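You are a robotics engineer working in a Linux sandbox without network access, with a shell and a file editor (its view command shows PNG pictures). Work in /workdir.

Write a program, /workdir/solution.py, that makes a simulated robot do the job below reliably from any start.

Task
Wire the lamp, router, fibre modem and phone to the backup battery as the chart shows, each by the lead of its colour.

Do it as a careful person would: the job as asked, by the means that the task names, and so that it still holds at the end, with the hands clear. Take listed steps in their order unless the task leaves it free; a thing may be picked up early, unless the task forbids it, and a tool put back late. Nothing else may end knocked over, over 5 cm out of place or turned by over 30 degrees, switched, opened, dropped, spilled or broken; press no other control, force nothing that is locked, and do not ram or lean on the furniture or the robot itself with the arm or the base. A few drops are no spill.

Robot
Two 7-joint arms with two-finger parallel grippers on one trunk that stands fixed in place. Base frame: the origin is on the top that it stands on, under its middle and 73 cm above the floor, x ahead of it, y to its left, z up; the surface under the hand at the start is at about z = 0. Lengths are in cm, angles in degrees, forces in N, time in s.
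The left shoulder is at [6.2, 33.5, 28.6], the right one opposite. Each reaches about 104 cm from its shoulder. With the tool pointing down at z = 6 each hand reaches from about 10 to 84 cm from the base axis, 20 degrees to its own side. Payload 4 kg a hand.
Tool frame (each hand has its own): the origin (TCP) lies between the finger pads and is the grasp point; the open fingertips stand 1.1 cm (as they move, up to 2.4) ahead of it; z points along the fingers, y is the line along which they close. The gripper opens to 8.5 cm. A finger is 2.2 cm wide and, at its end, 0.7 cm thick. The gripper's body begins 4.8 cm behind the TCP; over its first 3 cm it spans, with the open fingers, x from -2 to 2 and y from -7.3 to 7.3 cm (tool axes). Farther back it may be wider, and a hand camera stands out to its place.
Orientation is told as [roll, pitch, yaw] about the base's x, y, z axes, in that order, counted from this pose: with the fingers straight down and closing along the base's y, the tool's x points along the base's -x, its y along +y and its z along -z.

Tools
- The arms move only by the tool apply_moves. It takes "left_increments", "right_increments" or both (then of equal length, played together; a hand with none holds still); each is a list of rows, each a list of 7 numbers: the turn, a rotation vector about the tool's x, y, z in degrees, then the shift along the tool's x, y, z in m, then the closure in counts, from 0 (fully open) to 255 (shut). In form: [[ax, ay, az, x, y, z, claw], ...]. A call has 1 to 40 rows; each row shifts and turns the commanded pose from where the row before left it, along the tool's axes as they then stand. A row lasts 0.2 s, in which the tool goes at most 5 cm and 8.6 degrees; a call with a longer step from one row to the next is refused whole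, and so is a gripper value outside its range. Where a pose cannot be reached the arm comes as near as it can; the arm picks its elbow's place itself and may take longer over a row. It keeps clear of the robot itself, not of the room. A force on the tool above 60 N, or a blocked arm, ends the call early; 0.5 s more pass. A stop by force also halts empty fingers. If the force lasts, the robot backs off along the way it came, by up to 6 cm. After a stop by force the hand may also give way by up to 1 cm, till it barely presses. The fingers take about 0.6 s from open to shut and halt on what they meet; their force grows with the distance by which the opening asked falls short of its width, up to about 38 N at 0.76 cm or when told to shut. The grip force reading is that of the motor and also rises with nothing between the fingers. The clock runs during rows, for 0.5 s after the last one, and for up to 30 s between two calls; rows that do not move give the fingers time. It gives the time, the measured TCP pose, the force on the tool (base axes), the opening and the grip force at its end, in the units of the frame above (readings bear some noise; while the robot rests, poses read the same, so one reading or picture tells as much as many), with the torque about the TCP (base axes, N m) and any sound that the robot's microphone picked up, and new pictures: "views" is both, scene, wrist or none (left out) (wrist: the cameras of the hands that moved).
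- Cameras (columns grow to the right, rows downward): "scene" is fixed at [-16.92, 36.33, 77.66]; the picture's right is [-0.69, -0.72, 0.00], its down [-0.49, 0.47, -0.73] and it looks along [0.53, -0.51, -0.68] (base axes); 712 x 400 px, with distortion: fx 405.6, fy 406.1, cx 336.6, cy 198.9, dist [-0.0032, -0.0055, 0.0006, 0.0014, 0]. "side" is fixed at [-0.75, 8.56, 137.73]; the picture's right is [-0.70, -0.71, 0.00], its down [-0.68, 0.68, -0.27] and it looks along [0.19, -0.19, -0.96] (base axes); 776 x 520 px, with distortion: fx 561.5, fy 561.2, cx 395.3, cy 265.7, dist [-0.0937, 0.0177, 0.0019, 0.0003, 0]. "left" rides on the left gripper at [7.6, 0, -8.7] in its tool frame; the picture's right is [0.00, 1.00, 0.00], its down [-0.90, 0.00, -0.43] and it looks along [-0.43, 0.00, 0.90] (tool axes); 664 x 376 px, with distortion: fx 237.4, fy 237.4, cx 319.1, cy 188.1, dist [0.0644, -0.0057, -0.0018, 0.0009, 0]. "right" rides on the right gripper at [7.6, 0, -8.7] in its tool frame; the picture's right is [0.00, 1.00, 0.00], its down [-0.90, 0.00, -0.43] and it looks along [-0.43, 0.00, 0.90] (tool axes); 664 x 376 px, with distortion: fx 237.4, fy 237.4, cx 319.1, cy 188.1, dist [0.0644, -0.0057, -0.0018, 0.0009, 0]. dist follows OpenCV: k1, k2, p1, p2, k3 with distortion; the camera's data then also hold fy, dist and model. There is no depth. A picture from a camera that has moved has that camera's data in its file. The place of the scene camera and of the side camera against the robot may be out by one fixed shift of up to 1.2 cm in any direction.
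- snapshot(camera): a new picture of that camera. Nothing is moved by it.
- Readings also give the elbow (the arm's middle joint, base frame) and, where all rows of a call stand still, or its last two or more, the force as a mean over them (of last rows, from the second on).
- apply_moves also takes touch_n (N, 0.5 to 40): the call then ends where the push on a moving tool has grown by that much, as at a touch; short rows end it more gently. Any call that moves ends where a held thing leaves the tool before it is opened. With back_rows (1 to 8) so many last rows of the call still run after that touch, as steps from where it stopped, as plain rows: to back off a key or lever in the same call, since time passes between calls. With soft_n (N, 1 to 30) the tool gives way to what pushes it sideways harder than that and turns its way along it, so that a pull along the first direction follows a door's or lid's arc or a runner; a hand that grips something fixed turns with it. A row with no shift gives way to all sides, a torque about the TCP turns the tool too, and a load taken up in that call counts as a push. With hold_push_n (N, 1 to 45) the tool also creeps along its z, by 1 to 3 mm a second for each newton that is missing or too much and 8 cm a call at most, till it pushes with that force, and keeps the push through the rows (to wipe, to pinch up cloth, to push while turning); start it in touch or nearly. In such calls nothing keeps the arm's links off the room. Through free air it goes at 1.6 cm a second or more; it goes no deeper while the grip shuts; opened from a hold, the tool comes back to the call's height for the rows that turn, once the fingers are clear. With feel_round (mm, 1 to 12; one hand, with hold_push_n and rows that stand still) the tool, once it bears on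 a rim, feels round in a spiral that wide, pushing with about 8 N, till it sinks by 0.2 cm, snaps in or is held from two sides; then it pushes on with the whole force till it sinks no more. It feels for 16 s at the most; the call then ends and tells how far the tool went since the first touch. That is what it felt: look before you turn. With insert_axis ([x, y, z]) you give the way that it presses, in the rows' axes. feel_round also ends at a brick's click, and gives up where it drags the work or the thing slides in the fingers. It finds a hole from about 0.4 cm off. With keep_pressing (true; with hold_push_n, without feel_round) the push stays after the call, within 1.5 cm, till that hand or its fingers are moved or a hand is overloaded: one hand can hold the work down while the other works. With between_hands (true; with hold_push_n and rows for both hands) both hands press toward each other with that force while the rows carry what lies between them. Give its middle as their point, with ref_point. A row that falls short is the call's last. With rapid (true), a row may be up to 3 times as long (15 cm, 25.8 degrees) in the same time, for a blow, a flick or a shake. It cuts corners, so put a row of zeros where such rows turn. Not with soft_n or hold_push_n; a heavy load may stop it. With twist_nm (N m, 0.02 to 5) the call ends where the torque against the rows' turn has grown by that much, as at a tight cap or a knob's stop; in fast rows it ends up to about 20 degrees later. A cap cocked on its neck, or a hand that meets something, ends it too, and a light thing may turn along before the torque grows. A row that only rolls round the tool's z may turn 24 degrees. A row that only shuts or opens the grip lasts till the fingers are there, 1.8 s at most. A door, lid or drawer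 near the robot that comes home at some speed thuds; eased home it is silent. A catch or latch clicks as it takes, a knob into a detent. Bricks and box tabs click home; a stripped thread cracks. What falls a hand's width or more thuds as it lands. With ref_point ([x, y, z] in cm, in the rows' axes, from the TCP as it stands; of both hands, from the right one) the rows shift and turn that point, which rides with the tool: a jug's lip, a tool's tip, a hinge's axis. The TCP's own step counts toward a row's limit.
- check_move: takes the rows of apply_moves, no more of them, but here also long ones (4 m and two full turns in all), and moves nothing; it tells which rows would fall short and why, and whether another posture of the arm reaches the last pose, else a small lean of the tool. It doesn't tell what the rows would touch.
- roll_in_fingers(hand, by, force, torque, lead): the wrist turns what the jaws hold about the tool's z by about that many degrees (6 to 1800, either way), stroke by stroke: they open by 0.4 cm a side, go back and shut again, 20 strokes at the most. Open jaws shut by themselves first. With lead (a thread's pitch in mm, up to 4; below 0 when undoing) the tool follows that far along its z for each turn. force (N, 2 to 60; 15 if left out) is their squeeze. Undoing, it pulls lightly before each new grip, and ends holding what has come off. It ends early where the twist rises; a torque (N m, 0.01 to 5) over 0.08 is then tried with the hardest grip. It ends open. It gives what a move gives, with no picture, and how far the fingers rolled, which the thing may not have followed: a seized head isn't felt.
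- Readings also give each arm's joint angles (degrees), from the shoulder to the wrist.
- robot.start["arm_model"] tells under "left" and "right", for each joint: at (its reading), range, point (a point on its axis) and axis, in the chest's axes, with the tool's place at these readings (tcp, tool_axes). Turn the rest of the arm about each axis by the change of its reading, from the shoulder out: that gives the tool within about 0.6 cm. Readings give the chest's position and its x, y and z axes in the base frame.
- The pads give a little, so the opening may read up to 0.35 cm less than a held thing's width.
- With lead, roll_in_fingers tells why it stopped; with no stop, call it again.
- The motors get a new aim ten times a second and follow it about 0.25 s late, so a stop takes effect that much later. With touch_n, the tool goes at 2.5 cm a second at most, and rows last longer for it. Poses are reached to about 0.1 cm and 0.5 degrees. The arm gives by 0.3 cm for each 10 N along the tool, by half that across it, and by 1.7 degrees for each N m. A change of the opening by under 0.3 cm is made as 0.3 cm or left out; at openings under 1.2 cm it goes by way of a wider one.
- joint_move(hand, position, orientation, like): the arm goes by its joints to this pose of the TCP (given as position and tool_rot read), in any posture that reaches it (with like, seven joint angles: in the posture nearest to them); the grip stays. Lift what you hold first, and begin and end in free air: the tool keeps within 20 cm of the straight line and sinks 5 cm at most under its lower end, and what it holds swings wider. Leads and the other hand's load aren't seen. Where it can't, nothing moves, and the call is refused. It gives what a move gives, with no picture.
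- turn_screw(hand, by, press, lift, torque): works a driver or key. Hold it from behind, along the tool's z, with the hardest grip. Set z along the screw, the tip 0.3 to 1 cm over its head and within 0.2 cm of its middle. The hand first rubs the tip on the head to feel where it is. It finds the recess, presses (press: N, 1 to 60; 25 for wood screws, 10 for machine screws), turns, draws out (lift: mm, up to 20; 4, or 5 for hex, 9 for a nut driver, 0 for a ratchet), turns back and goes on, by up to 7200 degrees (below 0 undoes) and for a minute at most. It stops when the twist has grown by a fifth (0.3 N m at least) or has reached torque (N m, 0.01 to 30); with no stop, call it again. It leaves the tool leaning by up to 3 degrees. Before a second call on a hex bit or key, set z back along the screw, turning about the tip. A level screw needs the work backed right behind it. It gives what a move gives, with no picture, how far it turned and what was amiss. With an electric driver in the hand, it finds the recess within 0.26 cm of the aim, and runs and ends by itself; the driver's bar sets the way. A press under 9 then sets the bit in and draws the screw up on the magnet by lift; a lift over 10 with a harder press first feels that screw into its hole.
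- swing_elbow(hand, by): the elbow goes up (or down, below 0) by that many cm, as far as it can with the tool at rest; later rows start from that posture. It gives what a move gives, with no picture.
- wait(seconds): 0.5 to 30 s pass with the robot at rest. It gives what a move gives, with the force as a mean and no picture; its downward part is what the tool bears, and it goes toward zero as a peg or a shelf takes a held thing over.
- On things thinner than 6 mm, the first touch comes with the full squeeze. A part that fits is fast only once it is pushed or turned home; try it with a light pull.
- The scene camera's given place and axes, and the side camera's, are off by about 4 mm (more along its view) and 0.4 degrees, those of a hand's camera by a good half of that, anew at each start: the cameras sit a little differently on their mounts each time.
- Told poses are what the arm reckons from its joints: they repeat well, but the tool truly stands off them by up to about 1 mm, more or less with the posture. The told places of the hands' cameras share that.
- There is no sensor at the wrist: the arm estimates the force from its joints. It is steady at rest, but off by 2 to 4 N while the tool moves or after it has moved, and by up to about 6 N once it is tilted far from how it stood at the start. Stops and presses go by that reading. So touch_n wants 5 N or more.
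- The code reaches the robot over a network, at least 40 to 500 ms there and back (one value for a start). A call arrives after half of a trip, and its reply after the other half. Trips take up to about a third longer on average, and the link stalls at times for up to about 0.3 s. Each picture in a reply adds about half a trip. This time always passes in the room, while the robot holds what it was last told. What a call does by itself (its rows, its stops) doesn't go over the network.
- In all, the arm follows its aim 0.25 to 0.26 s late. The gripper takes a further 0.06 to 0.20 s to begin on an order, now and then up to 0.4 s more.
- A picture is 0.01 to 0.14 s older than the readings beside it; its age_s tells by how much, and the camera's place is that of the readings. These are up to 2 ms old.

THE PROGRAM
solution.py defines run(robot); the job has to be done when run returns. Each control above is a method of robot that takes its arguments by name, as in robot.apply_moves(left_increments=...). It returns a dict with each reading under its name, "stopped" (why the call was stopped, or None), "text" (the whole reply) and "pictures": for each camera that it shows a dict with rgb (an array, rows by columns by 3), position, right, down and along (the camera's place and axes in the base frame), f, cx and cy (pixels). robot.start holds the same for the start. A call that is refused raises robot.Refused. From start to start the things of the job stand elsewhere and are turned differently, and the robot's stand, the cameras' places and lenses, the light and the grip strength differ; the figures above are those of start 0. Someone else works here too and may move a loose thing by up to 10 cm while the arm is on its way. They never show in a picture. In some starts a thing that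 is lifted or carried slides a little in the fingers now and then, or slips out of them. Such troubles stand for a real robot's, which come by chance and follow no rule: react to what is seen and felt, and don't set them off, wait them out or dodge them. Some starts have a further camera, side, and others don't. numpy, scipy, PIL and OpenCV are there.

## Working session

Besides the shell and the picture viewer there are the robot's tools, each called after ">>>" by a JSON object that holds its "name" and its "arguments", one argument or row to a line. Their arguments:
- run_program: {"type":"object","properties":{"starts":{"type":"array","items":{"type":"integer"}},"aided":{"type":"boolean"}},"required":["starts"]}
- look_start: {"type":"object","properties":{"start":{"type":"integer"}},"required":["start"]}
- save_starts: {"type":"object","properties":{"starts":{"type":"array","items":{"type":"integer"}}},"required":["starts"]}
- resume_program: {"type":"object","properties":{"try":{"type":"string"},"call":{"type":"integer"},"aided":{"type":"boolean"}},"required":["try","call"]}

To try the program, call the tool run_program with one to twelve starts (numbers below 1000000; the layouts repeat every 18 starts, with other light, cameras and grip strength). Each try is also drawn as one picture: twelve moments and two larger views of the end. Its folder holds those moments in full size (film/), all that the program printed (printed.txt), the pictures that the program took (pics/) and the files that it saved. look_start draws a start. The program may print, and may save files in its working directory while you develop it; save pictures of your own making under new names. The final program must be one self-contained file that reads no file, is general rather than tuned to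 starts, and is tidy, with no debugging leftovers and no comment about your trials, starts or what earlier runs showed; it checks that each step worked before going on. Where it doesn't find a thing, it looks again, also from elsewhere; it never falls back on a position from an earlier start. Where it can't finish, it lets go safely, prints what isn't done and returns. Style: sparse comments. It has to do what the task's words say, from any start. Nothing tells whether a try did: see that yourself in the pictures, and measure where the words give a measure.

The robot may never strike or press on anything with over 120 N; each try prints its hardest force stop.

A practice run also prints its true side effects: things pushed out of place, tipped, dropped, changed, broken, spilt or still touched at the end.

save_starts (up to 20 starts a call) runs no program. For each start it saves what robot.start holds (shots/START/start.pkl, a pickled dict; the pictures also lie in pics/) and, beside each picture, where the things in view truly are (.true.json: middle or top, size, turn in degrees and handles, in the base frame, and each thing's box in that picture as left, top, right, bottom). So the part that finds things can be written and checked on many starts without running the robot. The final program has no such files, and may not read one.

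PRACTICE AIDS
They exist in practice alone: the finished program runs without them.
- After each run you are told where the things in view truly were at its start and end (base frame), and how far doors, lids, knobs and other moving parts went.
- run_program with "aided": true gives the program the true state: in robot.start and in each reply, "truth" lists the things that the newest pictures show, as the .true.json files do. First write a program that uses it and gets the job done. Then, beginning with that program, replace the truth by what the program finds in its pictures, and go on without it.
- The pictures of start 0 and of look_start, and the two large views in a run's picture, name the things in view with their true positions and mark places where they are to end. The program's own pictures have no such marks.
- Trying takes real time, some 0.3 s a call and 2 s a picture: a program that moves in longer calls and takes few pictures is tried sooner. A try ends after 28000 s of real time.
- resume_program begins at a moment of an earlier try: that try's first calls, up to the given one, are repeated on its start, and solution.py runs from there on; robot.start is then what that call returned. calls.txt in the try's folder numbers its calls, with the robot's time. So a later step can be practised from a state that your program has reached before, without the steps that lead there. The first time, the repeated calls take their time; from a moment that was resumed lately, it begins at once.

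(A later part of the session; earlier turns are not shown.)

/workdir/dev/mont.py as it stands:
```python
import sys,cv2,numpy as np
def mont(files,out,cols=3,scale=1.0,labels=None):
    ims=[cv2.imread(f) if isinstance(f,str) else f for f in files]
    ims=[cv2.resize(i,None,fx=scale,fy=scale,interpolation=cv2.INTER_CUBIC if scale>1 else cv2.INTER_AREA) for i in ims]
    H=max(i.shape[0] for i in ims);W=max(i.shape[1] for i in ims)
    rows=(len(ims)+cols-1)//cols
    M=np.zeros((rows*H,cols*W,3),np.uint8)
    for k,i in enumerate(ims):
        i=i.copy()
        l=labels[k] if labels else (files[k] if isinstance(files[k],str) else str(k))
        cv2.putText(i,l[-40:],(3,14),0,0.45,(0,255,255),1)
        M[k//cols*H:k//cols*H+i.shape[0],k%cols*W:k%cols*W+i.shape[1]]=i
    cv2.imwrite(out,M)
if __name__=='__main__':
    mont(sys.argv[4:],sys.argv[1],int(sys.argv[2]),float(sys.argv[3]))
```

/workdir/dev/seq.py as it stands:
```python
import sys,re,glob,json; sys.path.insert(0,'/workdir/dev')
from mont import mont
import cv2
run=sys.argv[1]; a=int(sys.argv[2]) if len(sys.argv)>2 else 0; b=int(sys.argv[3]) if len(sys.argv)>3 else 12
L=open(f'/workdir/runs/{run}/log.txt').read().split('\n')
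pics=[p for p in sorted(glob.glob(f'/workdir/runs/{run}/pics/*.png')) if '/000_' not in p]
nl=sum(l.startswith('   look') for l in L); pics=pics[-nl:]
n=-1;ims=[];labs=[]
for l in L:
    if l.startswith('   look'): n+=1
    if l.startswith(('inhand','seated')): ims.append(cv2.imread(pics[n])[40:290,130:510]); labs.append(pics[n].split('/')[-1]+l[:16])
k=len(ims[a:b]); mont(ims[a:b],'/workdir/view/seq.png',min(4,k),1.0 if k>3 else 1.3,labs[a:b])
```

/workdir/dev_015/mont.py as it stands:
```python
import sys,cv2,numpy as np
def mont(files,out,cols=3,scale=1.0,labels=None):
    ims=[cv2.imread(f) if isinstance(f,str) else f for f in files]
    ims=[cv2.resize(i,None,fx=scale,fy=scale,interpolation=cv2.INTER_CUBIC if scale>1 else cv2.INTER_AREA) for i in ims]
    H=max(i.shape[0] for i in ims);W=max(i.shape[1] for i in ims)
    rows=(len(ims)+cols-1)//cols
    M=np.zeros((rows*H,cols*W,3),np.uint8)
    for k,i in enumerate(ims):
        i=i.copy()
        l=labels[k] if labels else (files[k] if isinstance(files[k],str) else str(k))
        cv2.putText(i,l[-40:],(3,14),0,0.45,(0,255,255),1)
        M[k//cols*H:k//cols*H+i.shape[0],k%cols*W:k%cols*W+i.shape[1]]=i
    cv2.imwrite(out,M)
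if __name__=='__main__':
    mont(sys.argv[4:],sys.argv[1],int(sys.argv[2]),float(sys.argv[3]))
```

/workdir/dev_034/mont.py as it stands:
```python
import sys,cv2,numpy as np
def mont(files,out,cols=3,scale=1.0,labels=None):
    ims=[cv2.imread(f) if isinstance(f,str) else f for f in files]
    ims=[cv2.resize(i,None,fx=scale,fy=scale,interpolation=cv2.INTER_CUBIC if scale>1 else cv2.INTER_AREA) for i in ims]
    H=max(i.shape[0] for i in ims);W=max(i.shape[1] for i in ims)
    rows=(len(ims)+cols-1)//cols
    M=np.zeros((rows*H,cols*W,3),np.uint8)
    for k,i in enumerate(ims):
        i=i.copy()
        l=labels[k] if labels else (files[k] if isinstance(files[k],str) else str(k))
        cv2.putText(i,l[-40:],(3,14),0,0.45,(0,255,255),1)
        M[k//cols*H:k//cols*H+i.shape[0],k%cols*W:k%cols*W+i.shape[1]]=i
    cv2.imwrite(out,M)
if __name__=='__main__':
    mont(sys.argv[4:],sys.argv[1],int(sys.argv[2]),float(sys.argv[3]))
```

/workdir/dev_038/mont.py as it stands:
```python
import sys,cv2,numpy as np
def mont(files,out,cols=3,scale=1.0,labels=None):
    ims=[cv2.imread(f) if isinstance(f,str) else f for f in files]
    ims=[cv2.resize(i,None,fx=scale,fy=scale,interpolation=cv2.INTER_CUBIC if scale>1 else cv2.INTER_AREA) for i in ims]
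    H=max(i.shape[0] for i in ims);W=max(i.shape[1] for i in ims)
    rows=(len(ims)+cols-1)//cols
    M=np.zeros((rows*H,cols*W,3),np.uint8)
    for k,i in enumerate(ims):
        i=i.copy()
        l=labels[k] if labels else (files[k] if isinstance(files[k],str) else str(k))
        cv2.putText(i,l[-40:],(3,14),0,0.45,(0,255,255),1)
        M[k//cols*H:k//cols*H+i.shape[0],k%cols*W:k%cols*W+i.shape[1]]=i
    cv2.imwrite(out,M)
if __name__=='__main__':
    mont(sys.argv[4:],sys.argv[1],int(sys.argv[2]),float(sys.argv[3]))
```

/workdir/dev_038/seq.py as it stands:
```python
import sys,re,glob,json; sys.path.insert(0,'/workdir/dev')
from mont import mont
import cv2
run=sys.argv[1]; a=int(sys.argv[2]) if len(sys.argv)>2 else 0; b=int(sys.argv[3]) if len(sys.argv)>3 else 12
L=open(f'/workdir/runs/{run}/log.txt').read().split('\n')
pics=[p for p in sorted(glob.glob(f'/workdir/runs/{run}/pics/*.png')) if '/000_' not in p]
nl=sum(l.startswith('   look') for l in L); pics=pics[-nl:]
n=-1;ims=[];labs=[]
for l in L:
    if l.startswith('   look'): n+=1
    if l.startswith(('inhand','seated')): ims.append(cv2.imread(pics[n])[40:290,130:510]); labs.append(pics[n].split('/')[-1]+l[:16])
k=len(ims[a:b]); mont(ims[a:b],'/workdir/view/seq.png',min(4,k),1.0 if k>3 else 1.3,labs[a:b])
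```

>>> {"name": "run_program", "arguments": {
  "starts": [108,99,180,189,182,193,194,181,183,184,185,186]
}}

```text
start 108: the program ran to its end; ended at 1212 s after 451 calls; force stops 0; side effects: none; picture: runs/042_start108/film.png
truly, at the start (base frame, cm): yellow lead middle [24.5, -41.9, 0.4]; yellow plug middle [30.6, -25.7, 0.8], turned -118.0 degrees; yellow plug middle [34.7, -29.6, 0.8], turned -106.0 degrees; red lead middle [29.3, 6.4, 0.3]; red plug middle [27.3, -10.1, 0.8], turned 94.0 degrees; red plug middle [32.5, -10.0, 0.8], turned 84.0 degrees; blue lead middle [35.7, 12.7, 0.3]; blue plug middle [31.0, -2.9, 0.8], turned -147.0 degrees; blue plug middle [36.1, -3.9, 0.8], turned 68.0 degrees; green lead middle [24.2, -33.9, 0.3]; green plug middle [14.6, -20.1, 0.8], turned 146.0 degrees; green plug middle [19.3, -18.0, 0.8], turned 171.0 degrees
truly, at the end (base frame, cm): yellow lead middle [34.2, -1.4, 2.6]; yellow plug middle [40.0, 24.5, 3.5], turned 58.0 degrees; yellow plug middle [40.0, -20.0, 3.5], turned 34.0 degrees; red lead middle [26.6, -0.5, 1.3]; red plug middle [39.9, -10.0, 3.5], turned -90.0 degrees; red plug middle [40.0, 9.0, 3.5], turned 168.0 degrees; blue lead middle [29.1, -12.4, 1.7]; blue plug middle [40.0, -33.5, 3.5], turned 179.0 degrees; blue plug middle [40.0, -5.0, 3.5], turned 115.0 degrees; green lead middle [32.6, -28.2, 2.0]; green plug middle [40.0, -15.0, 3.5], turned -69.0 degrees; green plug middle [40.0, -48.5, 3.5], turned -25.0 degrees
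All four leads are plugged in.

start 99: the program ran to its end; ended at 1070 s after 454 calls; force stops 0; side effects: none; picture: runs/042_start99/film.png
truly, at the start (base frame, cm): yellow lead middle [27.6, -37.8, 0.3]; yellow plug middle [32.6, -20.9, 0.8], turned 47.0 degrees; yellow plug middle [36.6, -25.5, 0.8], turned -171.0 degrees; red lead middle [34.5, 5.2, 0.3]; red plug middle [36.4, -6.2, 0.8], turned 41.0 degrees; red plug middle [40.6, -9.2, 0.8], turned 66.0 degrees; blue lead middle [39.4, 21.9, 0.3]; blue plug middle [35.8, 7.0, 0.8], turned 59.0 degrees; blue plug middle [40.5, 4.8, 0.8], turned 81.0 degrees; green lead middle [24.9, -38.1, 0.5]; green plug middle [23.1, -21.5, 0.8], turned 52.0 degrees; green plug middle [28.3, -21.9, 0.8], turned -88.0 degrees
truly, at the end (base frame, cm): yellow lead middle [33.7, 7.1, 1.3]; yellow plug middle [45.0, 29.5, 3.5], turned 2.0 degrees; yellow plug middle [45.0, -15.0, 3.5], turned 74.0 degrees; red lead middle [30.1, 1.9, 1.1]; red plug middle [45.0, -5.0, 3.5], turned 115.0 degrees; red plug middle [45.0, 14.0, 3.5], turned -148.0 degrees; blue lead middle [32.2, -14.5, 1.9]; blue plug middle [45.0, -28.5, 3.5], turned -135.0 degrees; blue plug middle [45.0, 0.0, 3.5], turned 109.0 degrees; green lead middle [30.9, -26.9, 1.1]; green plug middle [45.0, -10.0, 3.5], turned -46.0 degrees; green plug middle [45.0, -43.5, 3.5], turned 42.0 degrees
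All four leads are plugged in.

start 180: the program ran to its end; ended at 993 s after 366 calls; force stops 0; side effects: none; picture: runs/042_start180/film.png
truly, at the start (base frame, cm): yellow lead middle [24.5, -41.9, 0.4]; yellow plug middle [30.6, -25.7, 0.8], turned -118.0 degrees; yellow plug middle [34.7, -29.6, 0.8], turned -106.0 degrees; red lead middle [29.3, 6.4, 0.3]; red plug middle [27.3, -10.1, 0.8], turned 94.0 degrees; red plug middle [32.5, -10.0, 0.8], turned 84.0 degrees; blue lead middle [35.7, 12.7, 0.3]; blue plug middle [31.0, -2.9, 0.8], turned -147.0 degrees; blue plug middle [36.1, -3.9, 0.8], turned 68.0 degrees; green lead middle [24.2, -33.9, 0.3]; green plug middle [14.6, -20.1, 0.8], turned 146.0 degrees; green plug middle [19.3, -18.0, 0.8], turned 171.0 degrees
truly, at the end (base frame, cm): yellow lead middle [33.8, -1.1, 2.6]; yellow plug middle [40.0, 24.5, 3.5], turned -3.0 degrees; yellow plug middle [40.0, -20.0, 3.5], turned 15.0 degrees; red lead middle [25.0, -0.8, 1.2]; red plug middle [40.0, -10.0, 3.5], turned -165.0 degrees; red plug middle [40.0, 9.0, 3.5], turned -138.0 degrees; blue lead middle [28.5, -13.0, 1.2]; blue plug middle [40.0, -33.5, 3.5], turned -128.0 degrees; blue plug middle [40.0, -5.0, 3.5], turned 128.0 degrees; green lead middle [33.8, -28.3, 2.7]; green plug middle [40.0, -15.0, 3.5], turned -59.0 degrees; green plug middle [40.0, -48.5, 3.5], turned -39.0 degrees
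All four leads are plugged in.

start 189: the program ran to its end; ended at 1219 s after 518 calls; force stops 0; side effects: none; picture: runs/042_start189/film.png
truly, at the start (base frame, cm): yellow lead middle [27.6, -37.8, 0.3]; yellow plug middle [32.6, -20.9, 0.8], turned 47.0 degrees; yellow plug middle [36.6, -25.5, 0.8], turned -171.0 degrees; red lead middle [34.5, 5.2, 0.3]; red plug middle [36.4, -6.2, 0.8], turned 41.0 degrees; red plug middle [40.6, -9.2, 0.8], turned 66.0 degrees; blue lead middle [39.4, 21.9, 0.3]; blue plug middle [35.8, 7.0, 0.8], turned 59.0 degrees; blue plug middle [40.5, 4.8, 0.8], turned 81.0 degrees; green lead middle [24.9, -38.1, 0.5]; green plug middle [23.1, -21.5, 0.8], turned 52.0 degrees; green plug middle [28.3, -21.9, 0.8], turned -88.0 degrees
truly, at the end (base frame, cm): yellow lead middle [35.7, 3.8, 1.6]; yellow plug middle [45.0, 29.5, 3.5], turned -5.0 degrees; yellow plug middle [45.0, -15.0, 3.5], turned -30.0 degrees; red lead middle [34.5, -4.1, 2.1]; red plug middle [45.0, -5.0, 3.5], turned 176.0 degrees; red plug middle [45.0, 14.0, 3.5], turned 131.0 degrees; blue lead middle [34.0, -13.7, 2.1]; blue plug middle [45.0, -28.5, 3.5], turned -90.0 degrees; blue plug middle [45.0, 0.0, 3.5], turned 172.0 degrees; green lead middle [30.9, -26.9, 1.2]; green plug middle [45.0, -10.0, 3.5], turned -7.0 degrees; green plug middle [45.0, -43.5, 3.5], turned -33.0 degrees
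All four leads are plugged in.

start 182: the program ran to its end; ended at 938 s after 394 calls; force stops 0; side effects: none; picture: runs/042_start182/film.png
truly, at the start (base frame, cm): yellow lead middle [27.0, -26.1, 0.3]; yellow plug middle [31.8, -10.1, 0.8], turned -5.0 degrees; yellow plug middle [36.5, -12.3, 0.8], turned -7.0 degrees; red lead middle [21.3, 16.8, 0.3]; red plug middle [19.0, 0.2, 0.8], turned 93.0 degrees; red plug middle [24.2, 0.3, 0.8], turned 90.0 degrees; blue lead middle [38.4, 25.3, 0.3]; blue plug middle [36.7, 9.8, 0.8], turned 85.0 degrees; blue plug middle [41.8, 8.6, 0.8], turned 89.0 degrees; green lead middle [20.3, -41.7, 0.3]; green plug middle [21.5, -25.0, 0.8], turned 49.0 degrees; green plug middle [26.6, -26.2, 0.8], turned 92.0 degrees
truly, at the end (base frame, cm): yellow lead middle [36.4, 3.6, 2.4]; yellow plug middle [45.0, 29.5, 3.5], turned -62.0 degrees; yellow plug middle [45.0, -15.0, 3.5], turned -12.0 degrees; red lead middle [29.1, 5.3, 1.3]; red plug middle [45.0, -5.0, 3.5], turned -167.0 degrees; red plug middle [45.0, 14.0, 3.5], turned 153.0 degrees; blue lead middle [34.2, -13.2, 2.6]; blue plug middle [45.0, -28.5, 3.5], turned -149.0 degrees; blue plug middle [45.0, 0.0, 3.5], turned -142.0 degrees; green lead middle [36.6, -22.8, 2.4]; green plug middle [45.0, -10.0, 3.5], turned 138.0 degrees; green plug middle [45.0, -43.5, 3.5], turned -4.0 degrees
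All four leads are plugged in.

start 193: the program ran to its end; ended at 1213 s after 521 calls; force stops 0; side effects: none; picture: runs/042_start193/film.png
truly, at the start (base frame, cm): yellow lead middle [33.8, -28.1, 0.4]; yellow plug middle [32.8, -11.5, 0.8], turned 165.0 degrees; yellow plug middle [37.9, -12.0, 0.8], turned 89.0 degrees; red lead middle [14.8, 10.1, 0.3]; red plug middle [20.0, -5.8, 0.8], turned 119.0 degrees; red plug middle [24.6, -3.4, 0.8], turned 116.0 degrees; blue lead middle [25.8, 23.4, 0.3]; blue plug middle [32.5, 8.1, 0.8], turned 145.0 degrees; blue plug middle [36.8, 10.9, 0.8], turned 140.0 degrees; green lead middle [30.0, -31.6, 0.4]; green plug middle [21.5, -16.8, 0.8], turned 137.0 degrees; green plug middle [25.1, -16.3, 0.8], turned -118.0 degrees
truly, at the end (base frame, cm): yellow lead middle [31.7, 3.3, 2.3]; yellow plug middle [40.0, 29.5, 3.5], turned -5.0 degrees; yellow plug middle [40.0, -15.0, 3.5], turned 26.0 degrees; red lead middle [24.2, 5.5, 1.2]; red plug middle [40.0, -5.0, 3.5], turned 99.0 degrees; red plug middle [40.0, 14.0, 3.5], turned -180.0 degrees; blue lead middle [28.6, -13.4, 2.4]; blue plug middle [39.9, -28.5, 3.4], turned -90.0 degrees; blue plug middle [40.0, 0.0, 3.5], turned -121.0 degrees; green lead middle [32.9, -23.6, 2.5]; green plug middle [39.9, -10.0, 3.4], turned 173.0 degrees; green plug middle [40.0, -43.5, 3.5], turned 71.0 degrees
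All four leads are plugged in.

start 194: the program ran to its end; ended at 1691 s after 684 calls; force stops 0; side effects: none; picture: runs/042_start194/film.png
truly, at the start (base frame, cm): yellow lead middle [28.4, -43.1, 0.3]; yellow plug middle [27.2, -26.5, 0.8], turned 113.0 degrees; yellow plug middle [32.4, -26.9, 0.8], turned 77.0 degrees; red lead middle [30.6, 3.9, 0.4]; red plug middle [19.5, -8.6, 0.8], turned -118.0 degrees; red plug middle [24.1, -11.4, 0.8], turned -126.0 degrees; blue lead middle [27.2, -0.3, 0.3]; blue plug middle [32.6, -16.1, 0.8], turned 114.0 degrees; blue plug middle [37.2, -13.6, 0.8], turned 98.0 degrees; green lead middle [15.1, -43.8, 0.3]; green plug middle [16.1, -27.1, 0.8], turned 54.0 degrees; green plug middle [21.2, -28.2, 0.8], turned 74.0 degrees
truly, at the end (base frame, cm): yellow lead middle [28.7, 2.0, 1.6]; yellow plug middle [40.0, 24.5, 3.5], turned 16.0 degrees; yellow plug middle [39.9, -20.0, 3.4], turned 2.0 degrees; red lead middle [25.3, -0.4, 1.2]; red plug middle [40.0, -10.0, 3.5], turned -158.0 degrees; red plug middle [40.0, 9.0, 3.5], turned -166.0 degrees; blue lead middle [29.0, -14.7, 1.6]; blue plug middle [40.0, -33.5, 3.5], turned 167.0 degrees; blue plug middle [40.0, -5.0, 3.5], turned 124.0 degrees; green lead middle [35.2, -35.2, 2.3]; green plug middle [40.0, -15.0, 3.5], turned -141.0 degrees; green plug middle [39.9, -48.5, 3.4], turned -30.0 degrees
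All four leads are plugged in.

start 181: the program ran to its end; ended at 1056 s after 413 calls; force stops 0; side effects: none; picture: runs/042_start181/film.png
truly, at the start (base frame, cm): yellow lead middle [26.5, -38.5, 0.4]; yellow plug middle [31.0, -21.8, 0.8], turned -108.0 degrees; yellow plug middle [35.1, -25.0, 0.8], turned -97.0 degrees; red lead middle [26.9, 13.4, 0.3]; red plug middle [19.1, -1.2, 0.8], turned 132.0 degrees; red plug middle [23.9, -3.1, 0.8], turned 84.0 degrees; blue lead middle [30.6, 27.0, 0.4]; blue plug middle [31.3, 10.5, 0.8], turned -67.0 degrees; blue plug middle [36.4, 11.2, 0.8], turned 106.0 degrees; green lead middle [25.7, -35.3, 0.4]; green plug middle [20.6, -19.6, 0.8], turned 146.0 degrees; green plug middle [25.8, -18.6, 0.8], turned 152.0 degrees
truly, at the end (base frame, cm): yellow lead middle [28.6, 7.7, 1.3]; yellow plug middle [40.0, 29.5, 3.5], turned -29.0 degrees; yellow plug middle [40.0, -15.0, 3.5], turned -8.0 degrees; red lead middle [25.5, 6.7, 1.2]; red plug middle [40.0, -5.0, 3.5], turned -166.0 degrees; red plug middle [40.0, 14.0, 3.5], turned 170.0 degrees; blue lead middle [29.0, -13.5, 2.1]; blue plug middle [40.0, -28.5, 3.5], turned 145.0 degrees; blue plug middle [40.0, 0.0, 3.5], turned -135.0 degrees; green lead middle [25.9, -27.0, 1.2]; green plug middle [39.9, -10.0, 3.6], turned -170.0 degrees; green plug middle [40.0, -43.5, 3.5], turned 11.0 degrees
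All four leads are plugged in.

start 183: the program ran to its end; ended at 972 s after 377 calls; force stops 0; side effects: none; picture: runs/042_start183/film.png
truly, at the start (base frame, cm): yellow lead middle [33.0, -29.0, 0.3]; yellow plug middle [36.6, -12.6, 0.8], turned 159.0 degrees; yellow plug middle [41.4, -14.6, 0.8], turned 65.0 degrees; red lead middle [22.7, 27.1, 0.3]; red plug middle [26.0, 10.7, 0.8], turned 112.0 degrees; red plug middle [30.9, 12.5, 0.8], turned 109.0 degrees; blue lead middle [36.6, 12.6, 0.3]; blue plug middle [28.3, -0.8, 0.8], turned 60.0 degrees; blue plug middle [32.4, -4.0, 0.8], turned 63.0 degrees; green lead middle [27.0, -40.6, 0.4]; green plug middle [20.9, -24.6, 0.8], turned 94.0 degrees; green plug middle [25.6, -24.5, 0.8], turned -78.0 degrees
truly, at the end (base frame, cm): yellow lead middle [33.7, 7.0, 1.3]; yellow plug middle [45.0, 29.5, 3.5], turned 20.0 degrees; yellow plug middle [45.0, -15.0, 3.5], turned 47.0 degrees; red lead middle [29.3, 6.1, 1.1]; red plug middle [45.0, -5.0, 3.5], turned 173.0 degrees; red plug middle [45.0, 14.0, 3.5], turned -180.0 degrees; blue lead middle [30.2, -14.7, 1.2]; blue plug middle [45.0, -28.5, 3.5], turned 165.0 degrees; blue plug middle [45.0, 0.0, 3.5], turned -172.0 degrees; green lead middle [30.9, -26.9, 1.2]; green plug middle [45.0, -10.0, 3.5], turned 55.0 degrees; green plug middle [45.0, -43.5, 3.5], turned -25.0 degrees
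All four leads are plugged in.

start 184: the program ran to its end; ended at 1452 s after 515 calls; force stops 0; side effects: none; picture: runs/042_start184/film.png
truly, at the start (base frame, cm): yellow lead middle [35.9, -32.9, 0.3]; yellow plug middle [30.5, -17.1, 0.8], turned 127.0 degrees; yellow plug middle [35.6, -16.2, 0.8], turned 92.0 degrees; red lead middle [27.1, 22.4, 0.3]; red plug middle [19.9, 7.4, 0.8], turned 79.0 degrees; red plug middle [24.9, 5.9, 0.8], turned 75.0 degrees; blue lead middle [21.6, 9.2, 0.4]; blue plug middle [27.6, -6.2, 0.8], turned 144.0 degrees; blue plug middle [32.1, -3.5, 0.8], turned 108.0 degrees; green lead middle [17.9, -46.1, 0.3]; green plug middle [19.3, -29.4, 0.8], turned 53.0 degrees; green plug middle [24.3, -30.6, 0.8], turned 73.0 degrees
truly, at the end (base frame, cm): yellow lead middle [29.0, 1.9, 1.1]; yellow plug middle [40.0, 24.5, 3.5], turned 5.0 degrees; yellow plug middle [40.0, -20.0, 3.5], turned 53.0 degrees; red lead middle [24.7, 0.4, 1.1]; red plug middle [40.0, -10.0, 3.5], turned -167.0 degrees; red plug middle [40.0, 9.0, 3.5], turned -174.0 degrees; blue lead middle [32.6, -10.6, 2.0]; blue plug middle [40.0, -33.5, 3.5], turned -126.0 degrees; blue plug middle [40.0, -5.0, 3.5], turned 176.0 degrees; green lead middle [34.1, -29.5, 1.7]; green plug middle [40.0, -15.0, 3.5], turned -8.0 degrees; green plug middle [39.9, -48.5, 3.4], turned -29.0 degrees
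All four leads are plugged in.

start 185: the program ran to its end; ended at 838 s after 359 calls; force stops 0; side effects: none; picture: runs/042_start185/film.png
truly, at the start (base frame, cm): yellow lead middle [31.8, -27.1, 0.4]; yellow plug middle [33.1, -10.6, 0.8], turned -102.0 degrees; yellow plug middle [38.3, -11.6, 0.8], turned -76.0 degrees; red lead middle [25.4, 19.9, 0.5]; red plug middle [19.6, 4.3, 0.8], turned 45.0 degrees; red plug middle [24.7, 3.1, 0.8], turned -100.0 degrees; blue lead middle [26.7, 19.8, 0.3]; blue plug middle [29.1, 2.4, 0.8], turned 102.0 degrees; blue plug middle [34.1, 5.9, 0.8], turned 123.0 degrees; green lead middle [33.2, -25.0, 0.4]; green plug middle [21.5, -13.2, 0.8], turned 154.0 degrees; green plug middle [25.6, -10.0, 0.8], turned 146.0 degrees
truly, at the end (base frame, cm): yellow lead middle [40.0, 3.0, 3.3]; yellow plug middle [45.0, 29.5, 3.5], turned 90.0 degrees; yellow plug middle [45.0, -15.0, 3.5], turned 49.0 degrees; red lead middle [29.7, 4.1, 1.2]; red plug middle [45.0, -5.0, 3.5], turned 151.0 degrees; red plug middle [45.0, 14.0, 3.5], turned -161.0 degrees; blue lead middle [34.8, -7.0, 1.4]; blue plug middle [45.0, -28.5, 3.5], turned 116.0 degrees; blue plug middle [45.0, 0.0, 3.4], turned -179.0 degrees; green lead middle [39.1, -23.2, 2.2]; green plug middle [45.0, -10.0, 3.5], turned -90.0 degrees; green plug middle [45.0, -43.5, 3.5], turned 47.0 degrees
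All four leads are plugged in.

start 186: the program ran to its end; ended at 1320 s after 547 calls; force stops 0; side effects: none; picture: runs/042_start186/film.png
truly, at the start (base frame, cm): yellow lead middle [31.5, -44.4, 0.3]; yellow plug middle [26.6, -28.5, 0.8], turned 126.0 degrees; yellow plug middle [31.7, -27.7, 0.8], turned 91.0 degrees; red lead middle [8.2, 14.5, 0.3]; red plug middle [14.3, -1.0, 0.8], turned 122.0 degrees; red plug middle [18.8, 1.6, 0.8], turned 119.0 degrees; blue lead middle [32.0, 8.7, 0.3]; blue plug middle [25.9, -5.8, 0.8], turned 70.0 degrees; blue plug middle [30.5, -8.3, 0.8], turned 73.0 degrees; green lead middle [17.5, -36.2, 0.3]; green plug middle [12.3, -20.4, 0.8], turned 76.0 degrees; green plug middle [17.4, -19.5, 0.8], turned 96.0 degrees
truly, at the end (base frame, cm): yellow lead middle [29.5, 0.2, 1.8]; yellow plug middle [40.0, 24.5, 3.5], turned 69.0 degrees; yellow plug middle [40.0, -20.0, 3.5], turned 9.0 degrees; red lead middle [24.2, 0.7, 1.2]; red plug middle [40.0, -10.0, 3.5], turned -112.0 degrees; red plug middle [40.0, 9.0, 3.5], turned 129.0 degrees; blue lead middle [27.6, -15.8, 1.8]; blue plug middle [39.9, -33.5, 3.5], turned -91.0 degrees; blue plug middle [40.0, -5.0, 3.5], turned -140.0 degrees; green lead middle [29.6, -33.4, 2.5]; green plug middle [40.0, -15.0, 3.5], turned 174.0 degrees; green plug middle [40.0, -48.5, 3.5], turned -110.0 degrees
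All four leads are plugged in.
```

```bash
cd /workdir && python3 dev/stats.py 042 2>&1 | tail -30; python3 dev/stats.py 038 2>&1 | tail -14; cat dev/stats.py | head -40
```

```text
- {'none': 1}
0 {'direct': 12}
1 {'direct': 17, 'jam': 1, 'move': 1, 'tug': 4, 'other': 5}
2 {'direct': 15, 'move': 5, 'other': 10, 'tug': 12, 'snag': 2}
3 {'direct': 12}
4 {'direct': 12}
5 {'move': 2, 'direct': 13, 'snag': 1}
6 {'direct': 24, 'snag': 3, 'jam': 3, 'other': 8, 'move': 4, 'tug': 1}
7 {'direct': 12, 'move': 3}
9 {'tug_other': 1}
L0:10/0,8/0  L1:12/0  L2:9/0  L3:8/0  L4:16/1  L5:8/0  L6:14/0  L9:11/1,16/3  L13:16/1  L14:23/0
starts 12 rounds 151 snags 6
0 {'direct': 8}
1 {'direct': 9, 'other': 1}
2 {'tug': 7, 'direct': 10, 'jam': 2, 'other': 2, 'move': 2}
3 {'direct': 8}
4 {'direct': 9, 'other': 1, 'move': 1}
5 {'direct': 8, 'move': 1}
6 {'tug': 2, 'direct': 16, 'other': 6, 'move': 2, 'snag': 1, 'jam': 1}
7 {'direct': 8, 'move': 2}
L0:8/0,10/0  L1:14/1  L2:14/0  L9:9/0  L13:11/0  L14:19/0  L17:8/0
starts 8 rounds 93 snags 1
import sys,re,glob,collections
c=collections.defaultdict(collections.Counter); per=[]
for pat in sys.argv[1:]:
  for f in sorted(glob.glob(f'/workdir/runs/{pat}_start*/log.txt'),key=lambda f:int(re.search(r'start(\d+)',f)[1])):
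    s=int(re.search(r'start(\d+)',f)[1]); L=open(f).read(); bl=L.split('\nROUND')[1:]; sn=0; order=''
    for b in bl:
        m=re.search(r'\nplan (\w+) .* socket (\d)',b)
        if not m: c['-']['none']+=1; continue
        b=b.split('INSPECT')[0]; k=m[2]; c[k][m[1]]+=1
        if re.search(r'SETBACK stopped.*(changed by|limit)',b): c[k]['snag']+=1; sn+=1
        elif 'would not go home' in b: c[k]['jam']+=1
        elif 'SETBACK' in b: c[k]['other']+=1
        if 'pop' in b: c[k]['pop']+=1
    per.append((s%18,s,len(bl),sn))
for k in sorted(c): print(k,dict(c[k]))
g=collections.defaultdict(list)
for l,s,n,sn in per: g[l].append(f'{n}/{sn}')
print('  '.join(f'L{l}:'+','.join(g[l]) for l in sorted(g)))
print('starts',len(per),'rounds',sum(p[2] for p in per),'snags',sum(p[3] for p in per))
```

View /workdir/runs/042_start108/film.png

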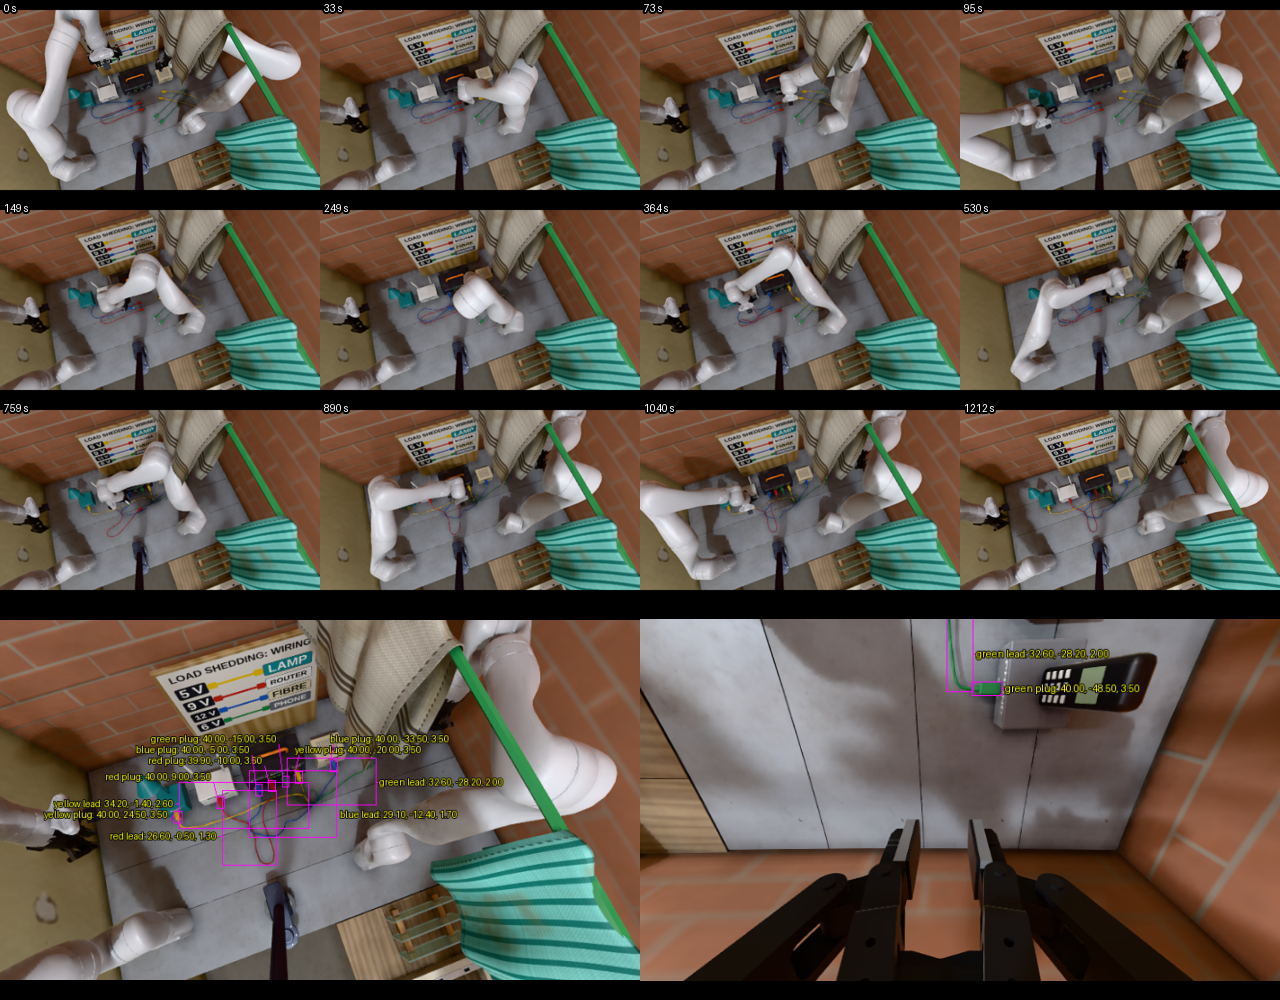

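```bash
cd /workdir && for d in runs/042_start*; do echo "== $d"; grep -E '^(plan|SETBACK)' $d/log.txt | awk '/^plan/{p=$2" "$3" s"$NF} /^SETBACK/{print "  ",p,"|",substr($0,9,110)}'; done
```

```text
== runs/042_start108
   direct right s1 | the red plug would not go home 
   direct right s1 | the fingers did not close on the red lead alone 
== runs/042_start180
== runs/042_start181
   direct left s4 | stopped in row 2 (left hand): the force on the tool changed by as much as was asked; the commanded pose now li
   direct left s4 | shake off
   move left s2 | the fingers did not close on the green lead alone 
== runs/042_start182
== runs/042_start183
== runs/042_start184
   direct right s5 | stopped in row 10 (right hand): the force on the tool changed by as much as was asked; the commanded pose now 
   tug right s2 | the fingers did not close on the green lead alone 
   tug right s2 | the fingers did not close on the green lead alone 
   tug right s2 | the fingers did not close on the green lead alone 
   tug right s2 | the fingers did not close on the green lead alone 
   tug right s2 | the fingers did not close on the green lead alone 
   direct right s6 | the blue plug slid in the fingers 
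== runs/042_start185
== runs/042_start186
   direct right s6 | the blue plug missed its socket 
   direct right s6 | the blue plug would not go home 
   direct right s6 | the blue plug would not go home 
== runs/042_start189
   direct left s2 | the left hand fell short 
   tug left s2 | stopped in row 5 (left hand): the force on the tool changed by as much as was asked; the commanded pose now li
   direct left s2 | the green plug is not where it was 
   direct left s2 | the green plug is not where it was 
   move left s2 | stopped in row 5 (left hand): the force on the tool changed by as much as was asked; the commanded pose now li
   direct right s6 | stopped in row 14 (right hand): the force on the tool changed by as much as was asked; the commanded pose now 
== runs/042_start193
   direct left s6 | stopped in row 9 (left hand): the force on the tool changed by as much as was asked; the commanded pose now li
   direct left s6 | a finger met something beside the blue plug 
   direct left s6 | shake off
   direct left s6 | a finger met something beside the blue plug 
   direct left s6 | shake off
   move left s6 | a finger met something beside the blue plug 
   tug left s1 | the fingers did not close on the red lead alone 
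== runs/042_start194
   tug right s2 | the fingers did not close on the green lead alone 
   direct right s6 | a finger met something beside the blue plug 
   direct right s6 | a finger met something beside the blue plug 
   move left s6 | a finger met something beside the blue plug 
   direct right s1 | the fingers did not close on the red lead alone 
   direct right s1 | stopped in row 4 (right hand): the held thing left the tool; the commanded pose is now the measured one 
   direct right s1 | the fingers did not close on the red lead alone 
   direct right s1 | stopped in row 11 (right hand): the held thing left the tool; the commanded pose is now the measured one 
== runs/042_start99
   direct left s6 | stopped in row 5 (left hand): the force on the tool changed by as much as was asked; the commanded pose now li
   direct left s6 | the blue plug would not go home 
```

```bash
cd /workdir && grep -vE '^   ' runs/042_start186/log.txt | grep -vE '^(plugs|high|low|CONNECT)' | cut -c1-150 | sed -n '/socket 6/,$p' | head -70; python3 dev/seq.py 042_start186 10 22
```

```text
plan direct right Plug([25.86, -5.88, 0.8, 0.0, 0.0, -119.43] f0.99 s0.01) (8, 0, 0, 0.2, 0.55, 3.4) 0.1s socket 6
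gripped [-0.11  0.03  1.  ]
inhand [-0.03 -0.03 -0.11  1.  ]
touch [-0.89 -0.03 -0.  ]
felt [-0.75 -0.03  0.04]
SETBACK the blue plug missed its socket 
INSPECT blue 6
seated [-1.23] f0.00
ROUND
plan direct right Plug([36.33, -35.1, 0.8, 0.0, 0.0, -62.56] f0.97 s0.01) (8, 0, 0, 0.2, 0.55, 2.6) 0.4s socket 6
gripped [-0.09 -0.13  1.  ]
inhand [-0.13 -0.05 -0.29  1.  ]
touch [-0.75 -0.08  0.02]
felt [-0.47 -0.12  0.13]
pushed 28 [-0.33] False
pushed 40 [-0.32] False
pushed 40 [-0.31] False
SETBACK the blue plug would not go home 
INSPECT blue 6
seated [-1.23] f0.00
ROUND
plan move left Plug([36.66, -35.3, 0.8, 0.0, 0.0, -62.61] f0.93 s0.01) (30, 0, 0, 0.2, 0.1, 2.6) 1.0s socket 6
ROUND
plan direct right Plug([26.73, -33.74, 0.8, 0.0, 0.0, -102.65] f0.98 s0.01) (8, -7, 0, 0.2, 0.1, 2.6) 0.3s socket 6
gripped [-0.09 -0.17  1.  ]
inhand [-0.15 -0.09 -0.33  1.  ]
touch [-0.84 -0.12  0.11]
felt [-0.57 -0.12  0.14]
pushed 28 [-0.54] False
pushed 40 [-0.4] False
pushed 40 [-0.4] False
SETBACK the blue plug would not go home 
INSPECT blue 6
seated [nan] f0.00
ROUND
plan direct right Plug([36.35, -35.02, 0.8, 0.0, 0.0, -38.87] f0.99 s0.03) (8, 0, 0, 0.2, 0.1, 3.4) 0.1s socket 6
gripped [ 0.15 -0.11  1.  ]
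inhand [-0.1   0.17 -0.23  1.  ]
touch [-0.8  -0.09 -0.23]
felt [-0.46 -0.07 -0.27]
pushed 28 [0.1] True
seated [-0.11] f1.00
ROUND
plan direct right Plug([14.27, -1.02, 0.8, 0.0, 0.0, -56.62] f0.82 s0.00) (11, -14, 0, 0.2, 0.1, 2.6) 0.2s socket 1
gripped [-0.17 -0.05  1.  ]
inhand [-0.01  0.11 -0.05  1.  ]
touch [-0.6  -0.03  0.02]
pushed 28 [0.07] True
seated [0.01] f1.00
INSPECT green 7
seated [-0.01] f1.00
pushed 28 [-0.01] False
INSPECT blue 6
seated [-0.13] f1.00
pushed 28 [0.01] False
INSPECT yellow 3
seated [0.03] f1.00
pushed 28 [-0.01] False
INSPECT green 2
seated [-0.01] f1.00
pushed 28 [0.01] False
INSPECT red 1
seated [-0.03] f1.00
pushed 28 [0.01] False
INSPECT blue 0
seated [-0.05] f1.00
pushed 28 [0.01] False
INSPECT red 5
seated [0.03] f1.00
pushed 28 [-0.03] False
```

View /workdir/view/seq.png

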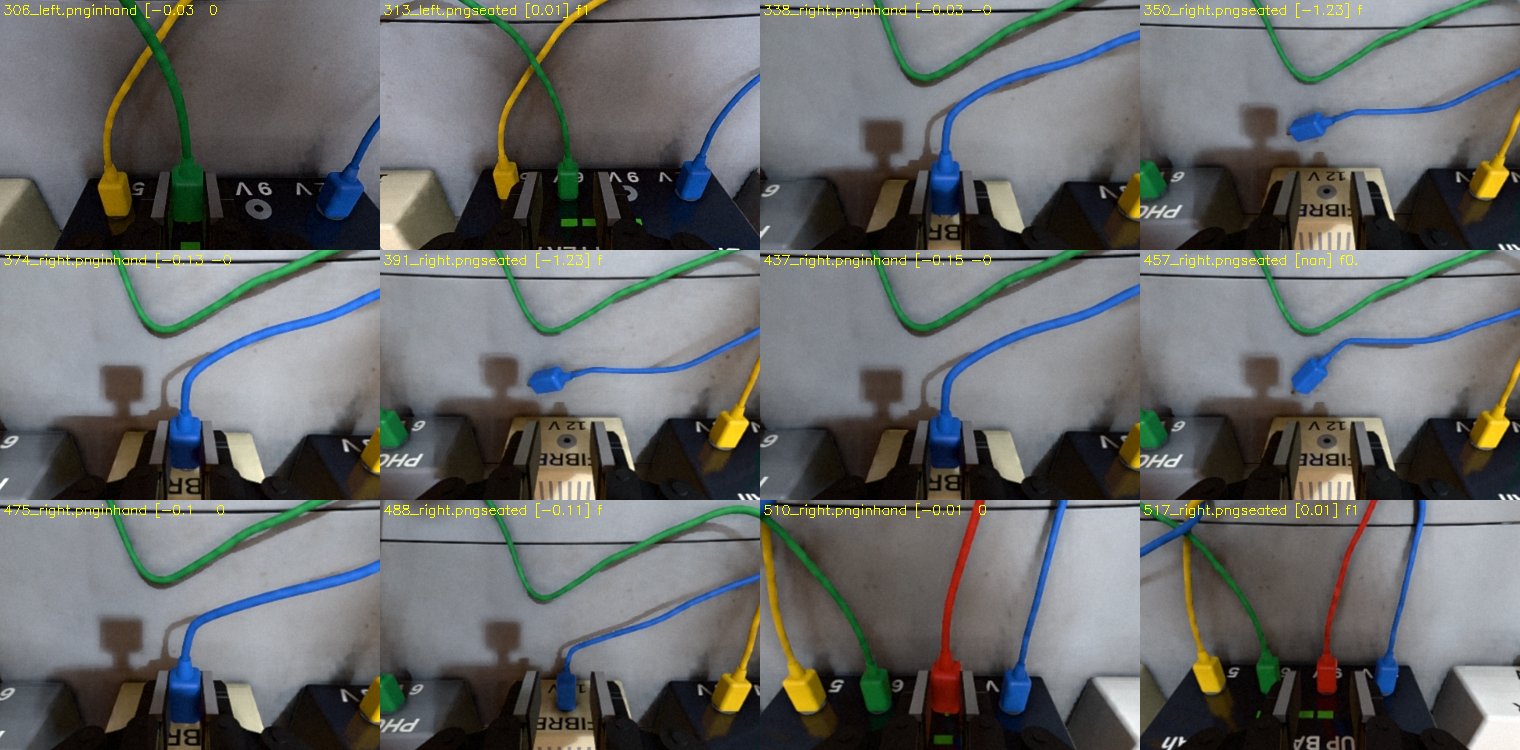

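```bash
cd /workdir && python3 dev/final.py && cp solution.py dev/final_043.py && md5sum solution.py && grep -nE '#|"""' solution.py | cut -c1-170
```

```text
undefined set()
1636 lines; longest 124 ; over 130: 0
leftovers ['    """Kinematics of one arm, for many postures at a time."""', '    zones = np.log(zones.reshape(right.shape + zones.shape[1:]) + 10)', '    patch = np.log(patch + 25)']
ef96f885a8aeeb32ce21bdcb69aca4dc  solution.py
1:"""Wires four devices to the backup battery as the wall chart shows.
6:"""
19:WRIST = 30.95  # from the wrist's centre to the TCP
20:HIGH = 31.0  # a TCP this high clears every device
21:OVER = 12.0  # and this high, every plug and lead
23:SNAG = 14  # a guarded move ends at this force, in N
27:    """A step did not work out."""
30:TROUBLES = (Setback, ValueError, cv2.error)  # a fit or a cut-out can fail on a poor picture
66:    """The poses after the first, filled in to steps no longer than those given."""
75:    """A picture with its camera; mount is a correction (shift, turn) in the camera's own axes."""
93:        """Tints that hold up in the gripper's shadow."""
97:        """Pixels of points; those behind the camera or far to its side fall outside the picture."""
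109:        """The image's values at a two-dimensional array of points."""
115:    """Points origin + column * across + row * down, as rows by columns by 3."""
120:    """Kinematics of one arm, for many postures at a time."""
154:        """Joint angles for a pose, with the elbow swung from the top by each of the swivels."""
173:        """The least change of the joints that brings the tool to a pose nearby."""
184:        """The least margin of each posture along a path, from joint limits and the room; 1 is ample."""
200:    """One arm with its gripper and camera; aim is the pose last asked for."""
210:        self.wary = False  # a cable may hang on the fingers until the hand has been up high
211:        self.barred = False  # the last move was refused, or fell short without meeting anything
216:        """Takes in a reply. The aim follows the readings after a stop or a miss, but not while the arm gives to a load."""
236:        """The level direction in which something draws the hand, or zeros."""
264:        """Goes straight from pose to pose, and tells whether it arrived."""
278:        self.aim += 0.4 * (self.pose - self.aim)  # keeps the reckoning of the aim from drifting
281:        """Pushes one way with a force, or as hard as the wrist can, and eases off again."""
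296:        """The best posture in which to begin a path, and its margin."""
306:        """A high pose, turned like the one given, at which the arm may take a new posture."""
325:        """Moves a little toward the middle, where neither the joints' ends nor the other arm bar the way."""
330:        """Lifts the hand clear of the devices, nearer to its own shoulder where it is far out."""
340:        """Whether the pose is within reach and leaves room for the other hand at its rest."""
349:        """Goes to the first pose from above, in a posture that suits the rest; fits tells if a path is free."""
378:SOCKET_PITCH = 5.0  # between the battery's four outlets
387:    """How much each place on an upright face looks like a round collar with a dark hole: 0 to 1."""
403:    """The line of device fronts: its middle is the battery's, inward points into the sockets."""
419:        """Distance before the fronts, and to the left of the battery's middle."""
424:    """The row, from four evenly spaced collars that all views agree on."""
441:    """The sockets in the row beside the battery, from left to right."""
457:    """The pixel of a socket's middle, near where it is expected, or None."""
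469:    """Fits the sockets and both hand cameras' mounts to all sightings; the first four are the battery's."""
501:    """For each lead colour, how much of each pixel it covers: 0 to 1. Colours darker than dark count for less."""
517:    """The box (left, top, width, height) of each colour's line, where all four lie under each other."""
531:    """A picture of print without its lighting."""
537:    """The word over a socket or the voltage under it, seen square on and cut to its letters."""
550:    """How well the best view of a word, light on dark or the reverse, fits a tag over the first share of its length."""
568:    """The best column for each row, and by how much that beats any other pairing."""
575:    """How well each colour's tags on the chart match the labels of the outlets and of the devices, or None."""
599:PLUG_HALF = np.array([1.5, 0.8, 0.8])  # of the body; the pin stands out ahead of it and the boot behind
601:LEAD = 54.0  # from the middle of one plug to that of the other
604:LYING = [1, 1, 0, 0, 0, 20]  # how far the pose of a plug that lies flat may stray in a fit
617:    """A plug's pose: middle, then roll, pitch and yaw of axes whose x runs along the pin."""
633:        """The plug turned about its own axis, and raised as it rolls on the table."""
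638:        """How many pixels each pixel lies outside the outline of the parts."""
650:    """The pixels on and around a plug's body that no other colour hides, their tint, and pixels per cm."""
663:    """The pose that best fits the colour's outline in the views; spread says how far each part may stray."""
691:    """Whether points are out of the picture, or where the fingers may be."""
701:    """Middles of the thick spots of a colour on the table."""
720:    """How much of the other leads' colours shows at points."""
725:    """How much of the colour there is where the boot should be; what other leads hide counts by the doubt."""
731:    """How much more a plug's front looks like a boot than its rear."""
736:    """The best fit of a plug that lies flat near a point."""
753:    """The plugs of a colour that lie on the table, the clearest first."""
763:    """Seen from behind and above, how far the body's front (1) or rear (-1) edge lies beyond where it should.
765:    Not a number where other leads hide the edge."""
777:    """Whether a held plug shows no boot in front, and one behind unless another lead hides it."""
782:    """How far to its left the front half of a plug's top lies."""
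790:    """The leads from above, each place taken from the view that sees it best."""
817:        """Points 0.5 cm apart along a cable, under others and across short gaps, for as far as it shows."""
830:        """The cables of a colour that lead away from a point."""
845:        """Stretches of a track that begins so far from a plug: their clutter, pose and distance from that plug."""
861:    """Points on the outside of the gripper, its camera and the wrist, in the tool's frame."""
876:    """What the hands have to keep clear of."""
884:        """A plug in line with a socket, its body so far out from the face."""
888:        """Roughly how far each point is from the nearest fixed thing."""
909:    """Finds the sockets, calibrates the hand cameras on them and reads the chart."""
921:        """Parks the other hand and takes this one to the first pose of a path."""
931:        """A view from the first of the poses that the arm can take, or None."""
943:        """Adds a picture of a point in the row to those kept."""
964:        """Fits the row and the cameras to the pictures kept, and tells whether every socket was seen enough."""
974:        """Sweeps along the row, then looks closely at every socket. Each variant looks from other places."""
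993:        """For each colour the numbers of its outlet and of its device's socket."""
1020:TIP = 2.43  # from the TCP to the fingertips when they hold a plug
1022:APPROACH = 2.5  # above the socket, and above a cable that lies across seated plugs
1024:LEANS = (11, 8)  # enough to keep the wrist off the devices
1025:HOME = 0.3  # a seated plug seems to stand out less than this
1029:CLOSE = 8.0  # a plug this near to the row is in the way of those to be seated
1032:# lean and bank tilt the hand along and across the plug, turn swaps its sides, back moves it toward the boot,
1033:# floor is the fingertips' height over the table.
1060:    """How a plug sits in the fingers."""
1073:        """The hand's pose that puts the plug there, with its yaw counted near the one given."""
1085:    """The share of the fingers' places beside a plug that leads take up, and of its top that they cover."""
1102:    """Whether the open fingers stay off the other plugs."""
1109:    """Looks over the leads and works out how to take the next plug."""
1115:        self.laid = {}  # by colour: the socket that a plug was on its way to, and where it was put down
1116:        self.tried = []  # ways and grips that have not brought a plug away, each with its place
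1146:        """Looks from the sides as well while a loose plug of the colour is not seen clearly."""
1152:        """The loose plugs with their sockets, the one to take first in front.
1154:        The left plug of a lead's loop goes to the left socket, as the cable would curl otherwise."""
1167:        """Whether the lead is long enough for the hand to take these poses."""
1172:        """Ways to carry a plug between two poses that keep clear of the row and within the lead's length.
1175:        Toward a socket they rise, to pass over leads that are strung along the row."""
1186:        """The arm and the route that take a plug to a goal most easily, or None."""
1201:        """Whether this grip is new for the place, and the hand has room for it."""
1213:        """Bare places to lay down a plug, first those from which it can go straight to its socket."""
1226:        """Places for a stretch of cable, so far from its plug, that trail the plug onto bare table."""
1241:        """Places beside a stretch of cable that do not pull it tight."""
1272:        """Pulls a plug clear by one of its own cable's handles, or moves aside a cable that lies on it."""
1297:        """Straight to the socket if possible; else the plug is first moved, or freed from the cables.
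1300:        One that is not seen at all is looked for at the end of the cable from its seated twin."""
1317:    """Carries out the plans, checks each step and recovers from those that fail."""
1326:        """A pose drawn back along the fingers, with its yaw counted as the hand's is."""
1332:        """A pose moved away from the row until it is at least so far before it."""
1336:        """A view from beside the hand's place, which shows a plug's height and tilt."""
1349:        """The plug's pose from close by, with the hand ending just over it."""
1390:        plug = Plug(raised(plug.pose, max(plug.middle[2], arm.width / 2 - 0.05)))  # it may stand on an edge
1395:        """Opens the fingers and leaves outward, as things may overhang the row."""
1411:        """Lays down what the hand holds on a bare place nearby, well before the row."""
1431:        """How far a plug stands out of its socket: infinite if it is not there, not a number if that can't be seen."""
1441:        """Pushes the held plug until it snaps in. One that has never snapped is drawn out again."""
1456:        """Draws the held plug's pin down the face beside its socket, to sweep off a cable that may hang there."""
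1465:        """Lines the pin up, feels for the hole if it meets the rim, and pushes the plug home.
1467:        It comes down close to the face, so that a cable across the way ends up under the plug and not ahead of it."""
1525:        """Every lead gets one end in before any is finished, and those with the least slack are finished first.
1527:        So a plug seldom has to be carried out over a finished lead that lies on its cable."""
1544:        """Looks whether a socket has its plug, and presses it again: a pull on its cable may have eased it out."""
1566:        """Sheds a cable that has caught on a finger: the hand gives way, opens and turns that finger away from the pull."""
1585:        """Frees the hand and lifts it."""
```

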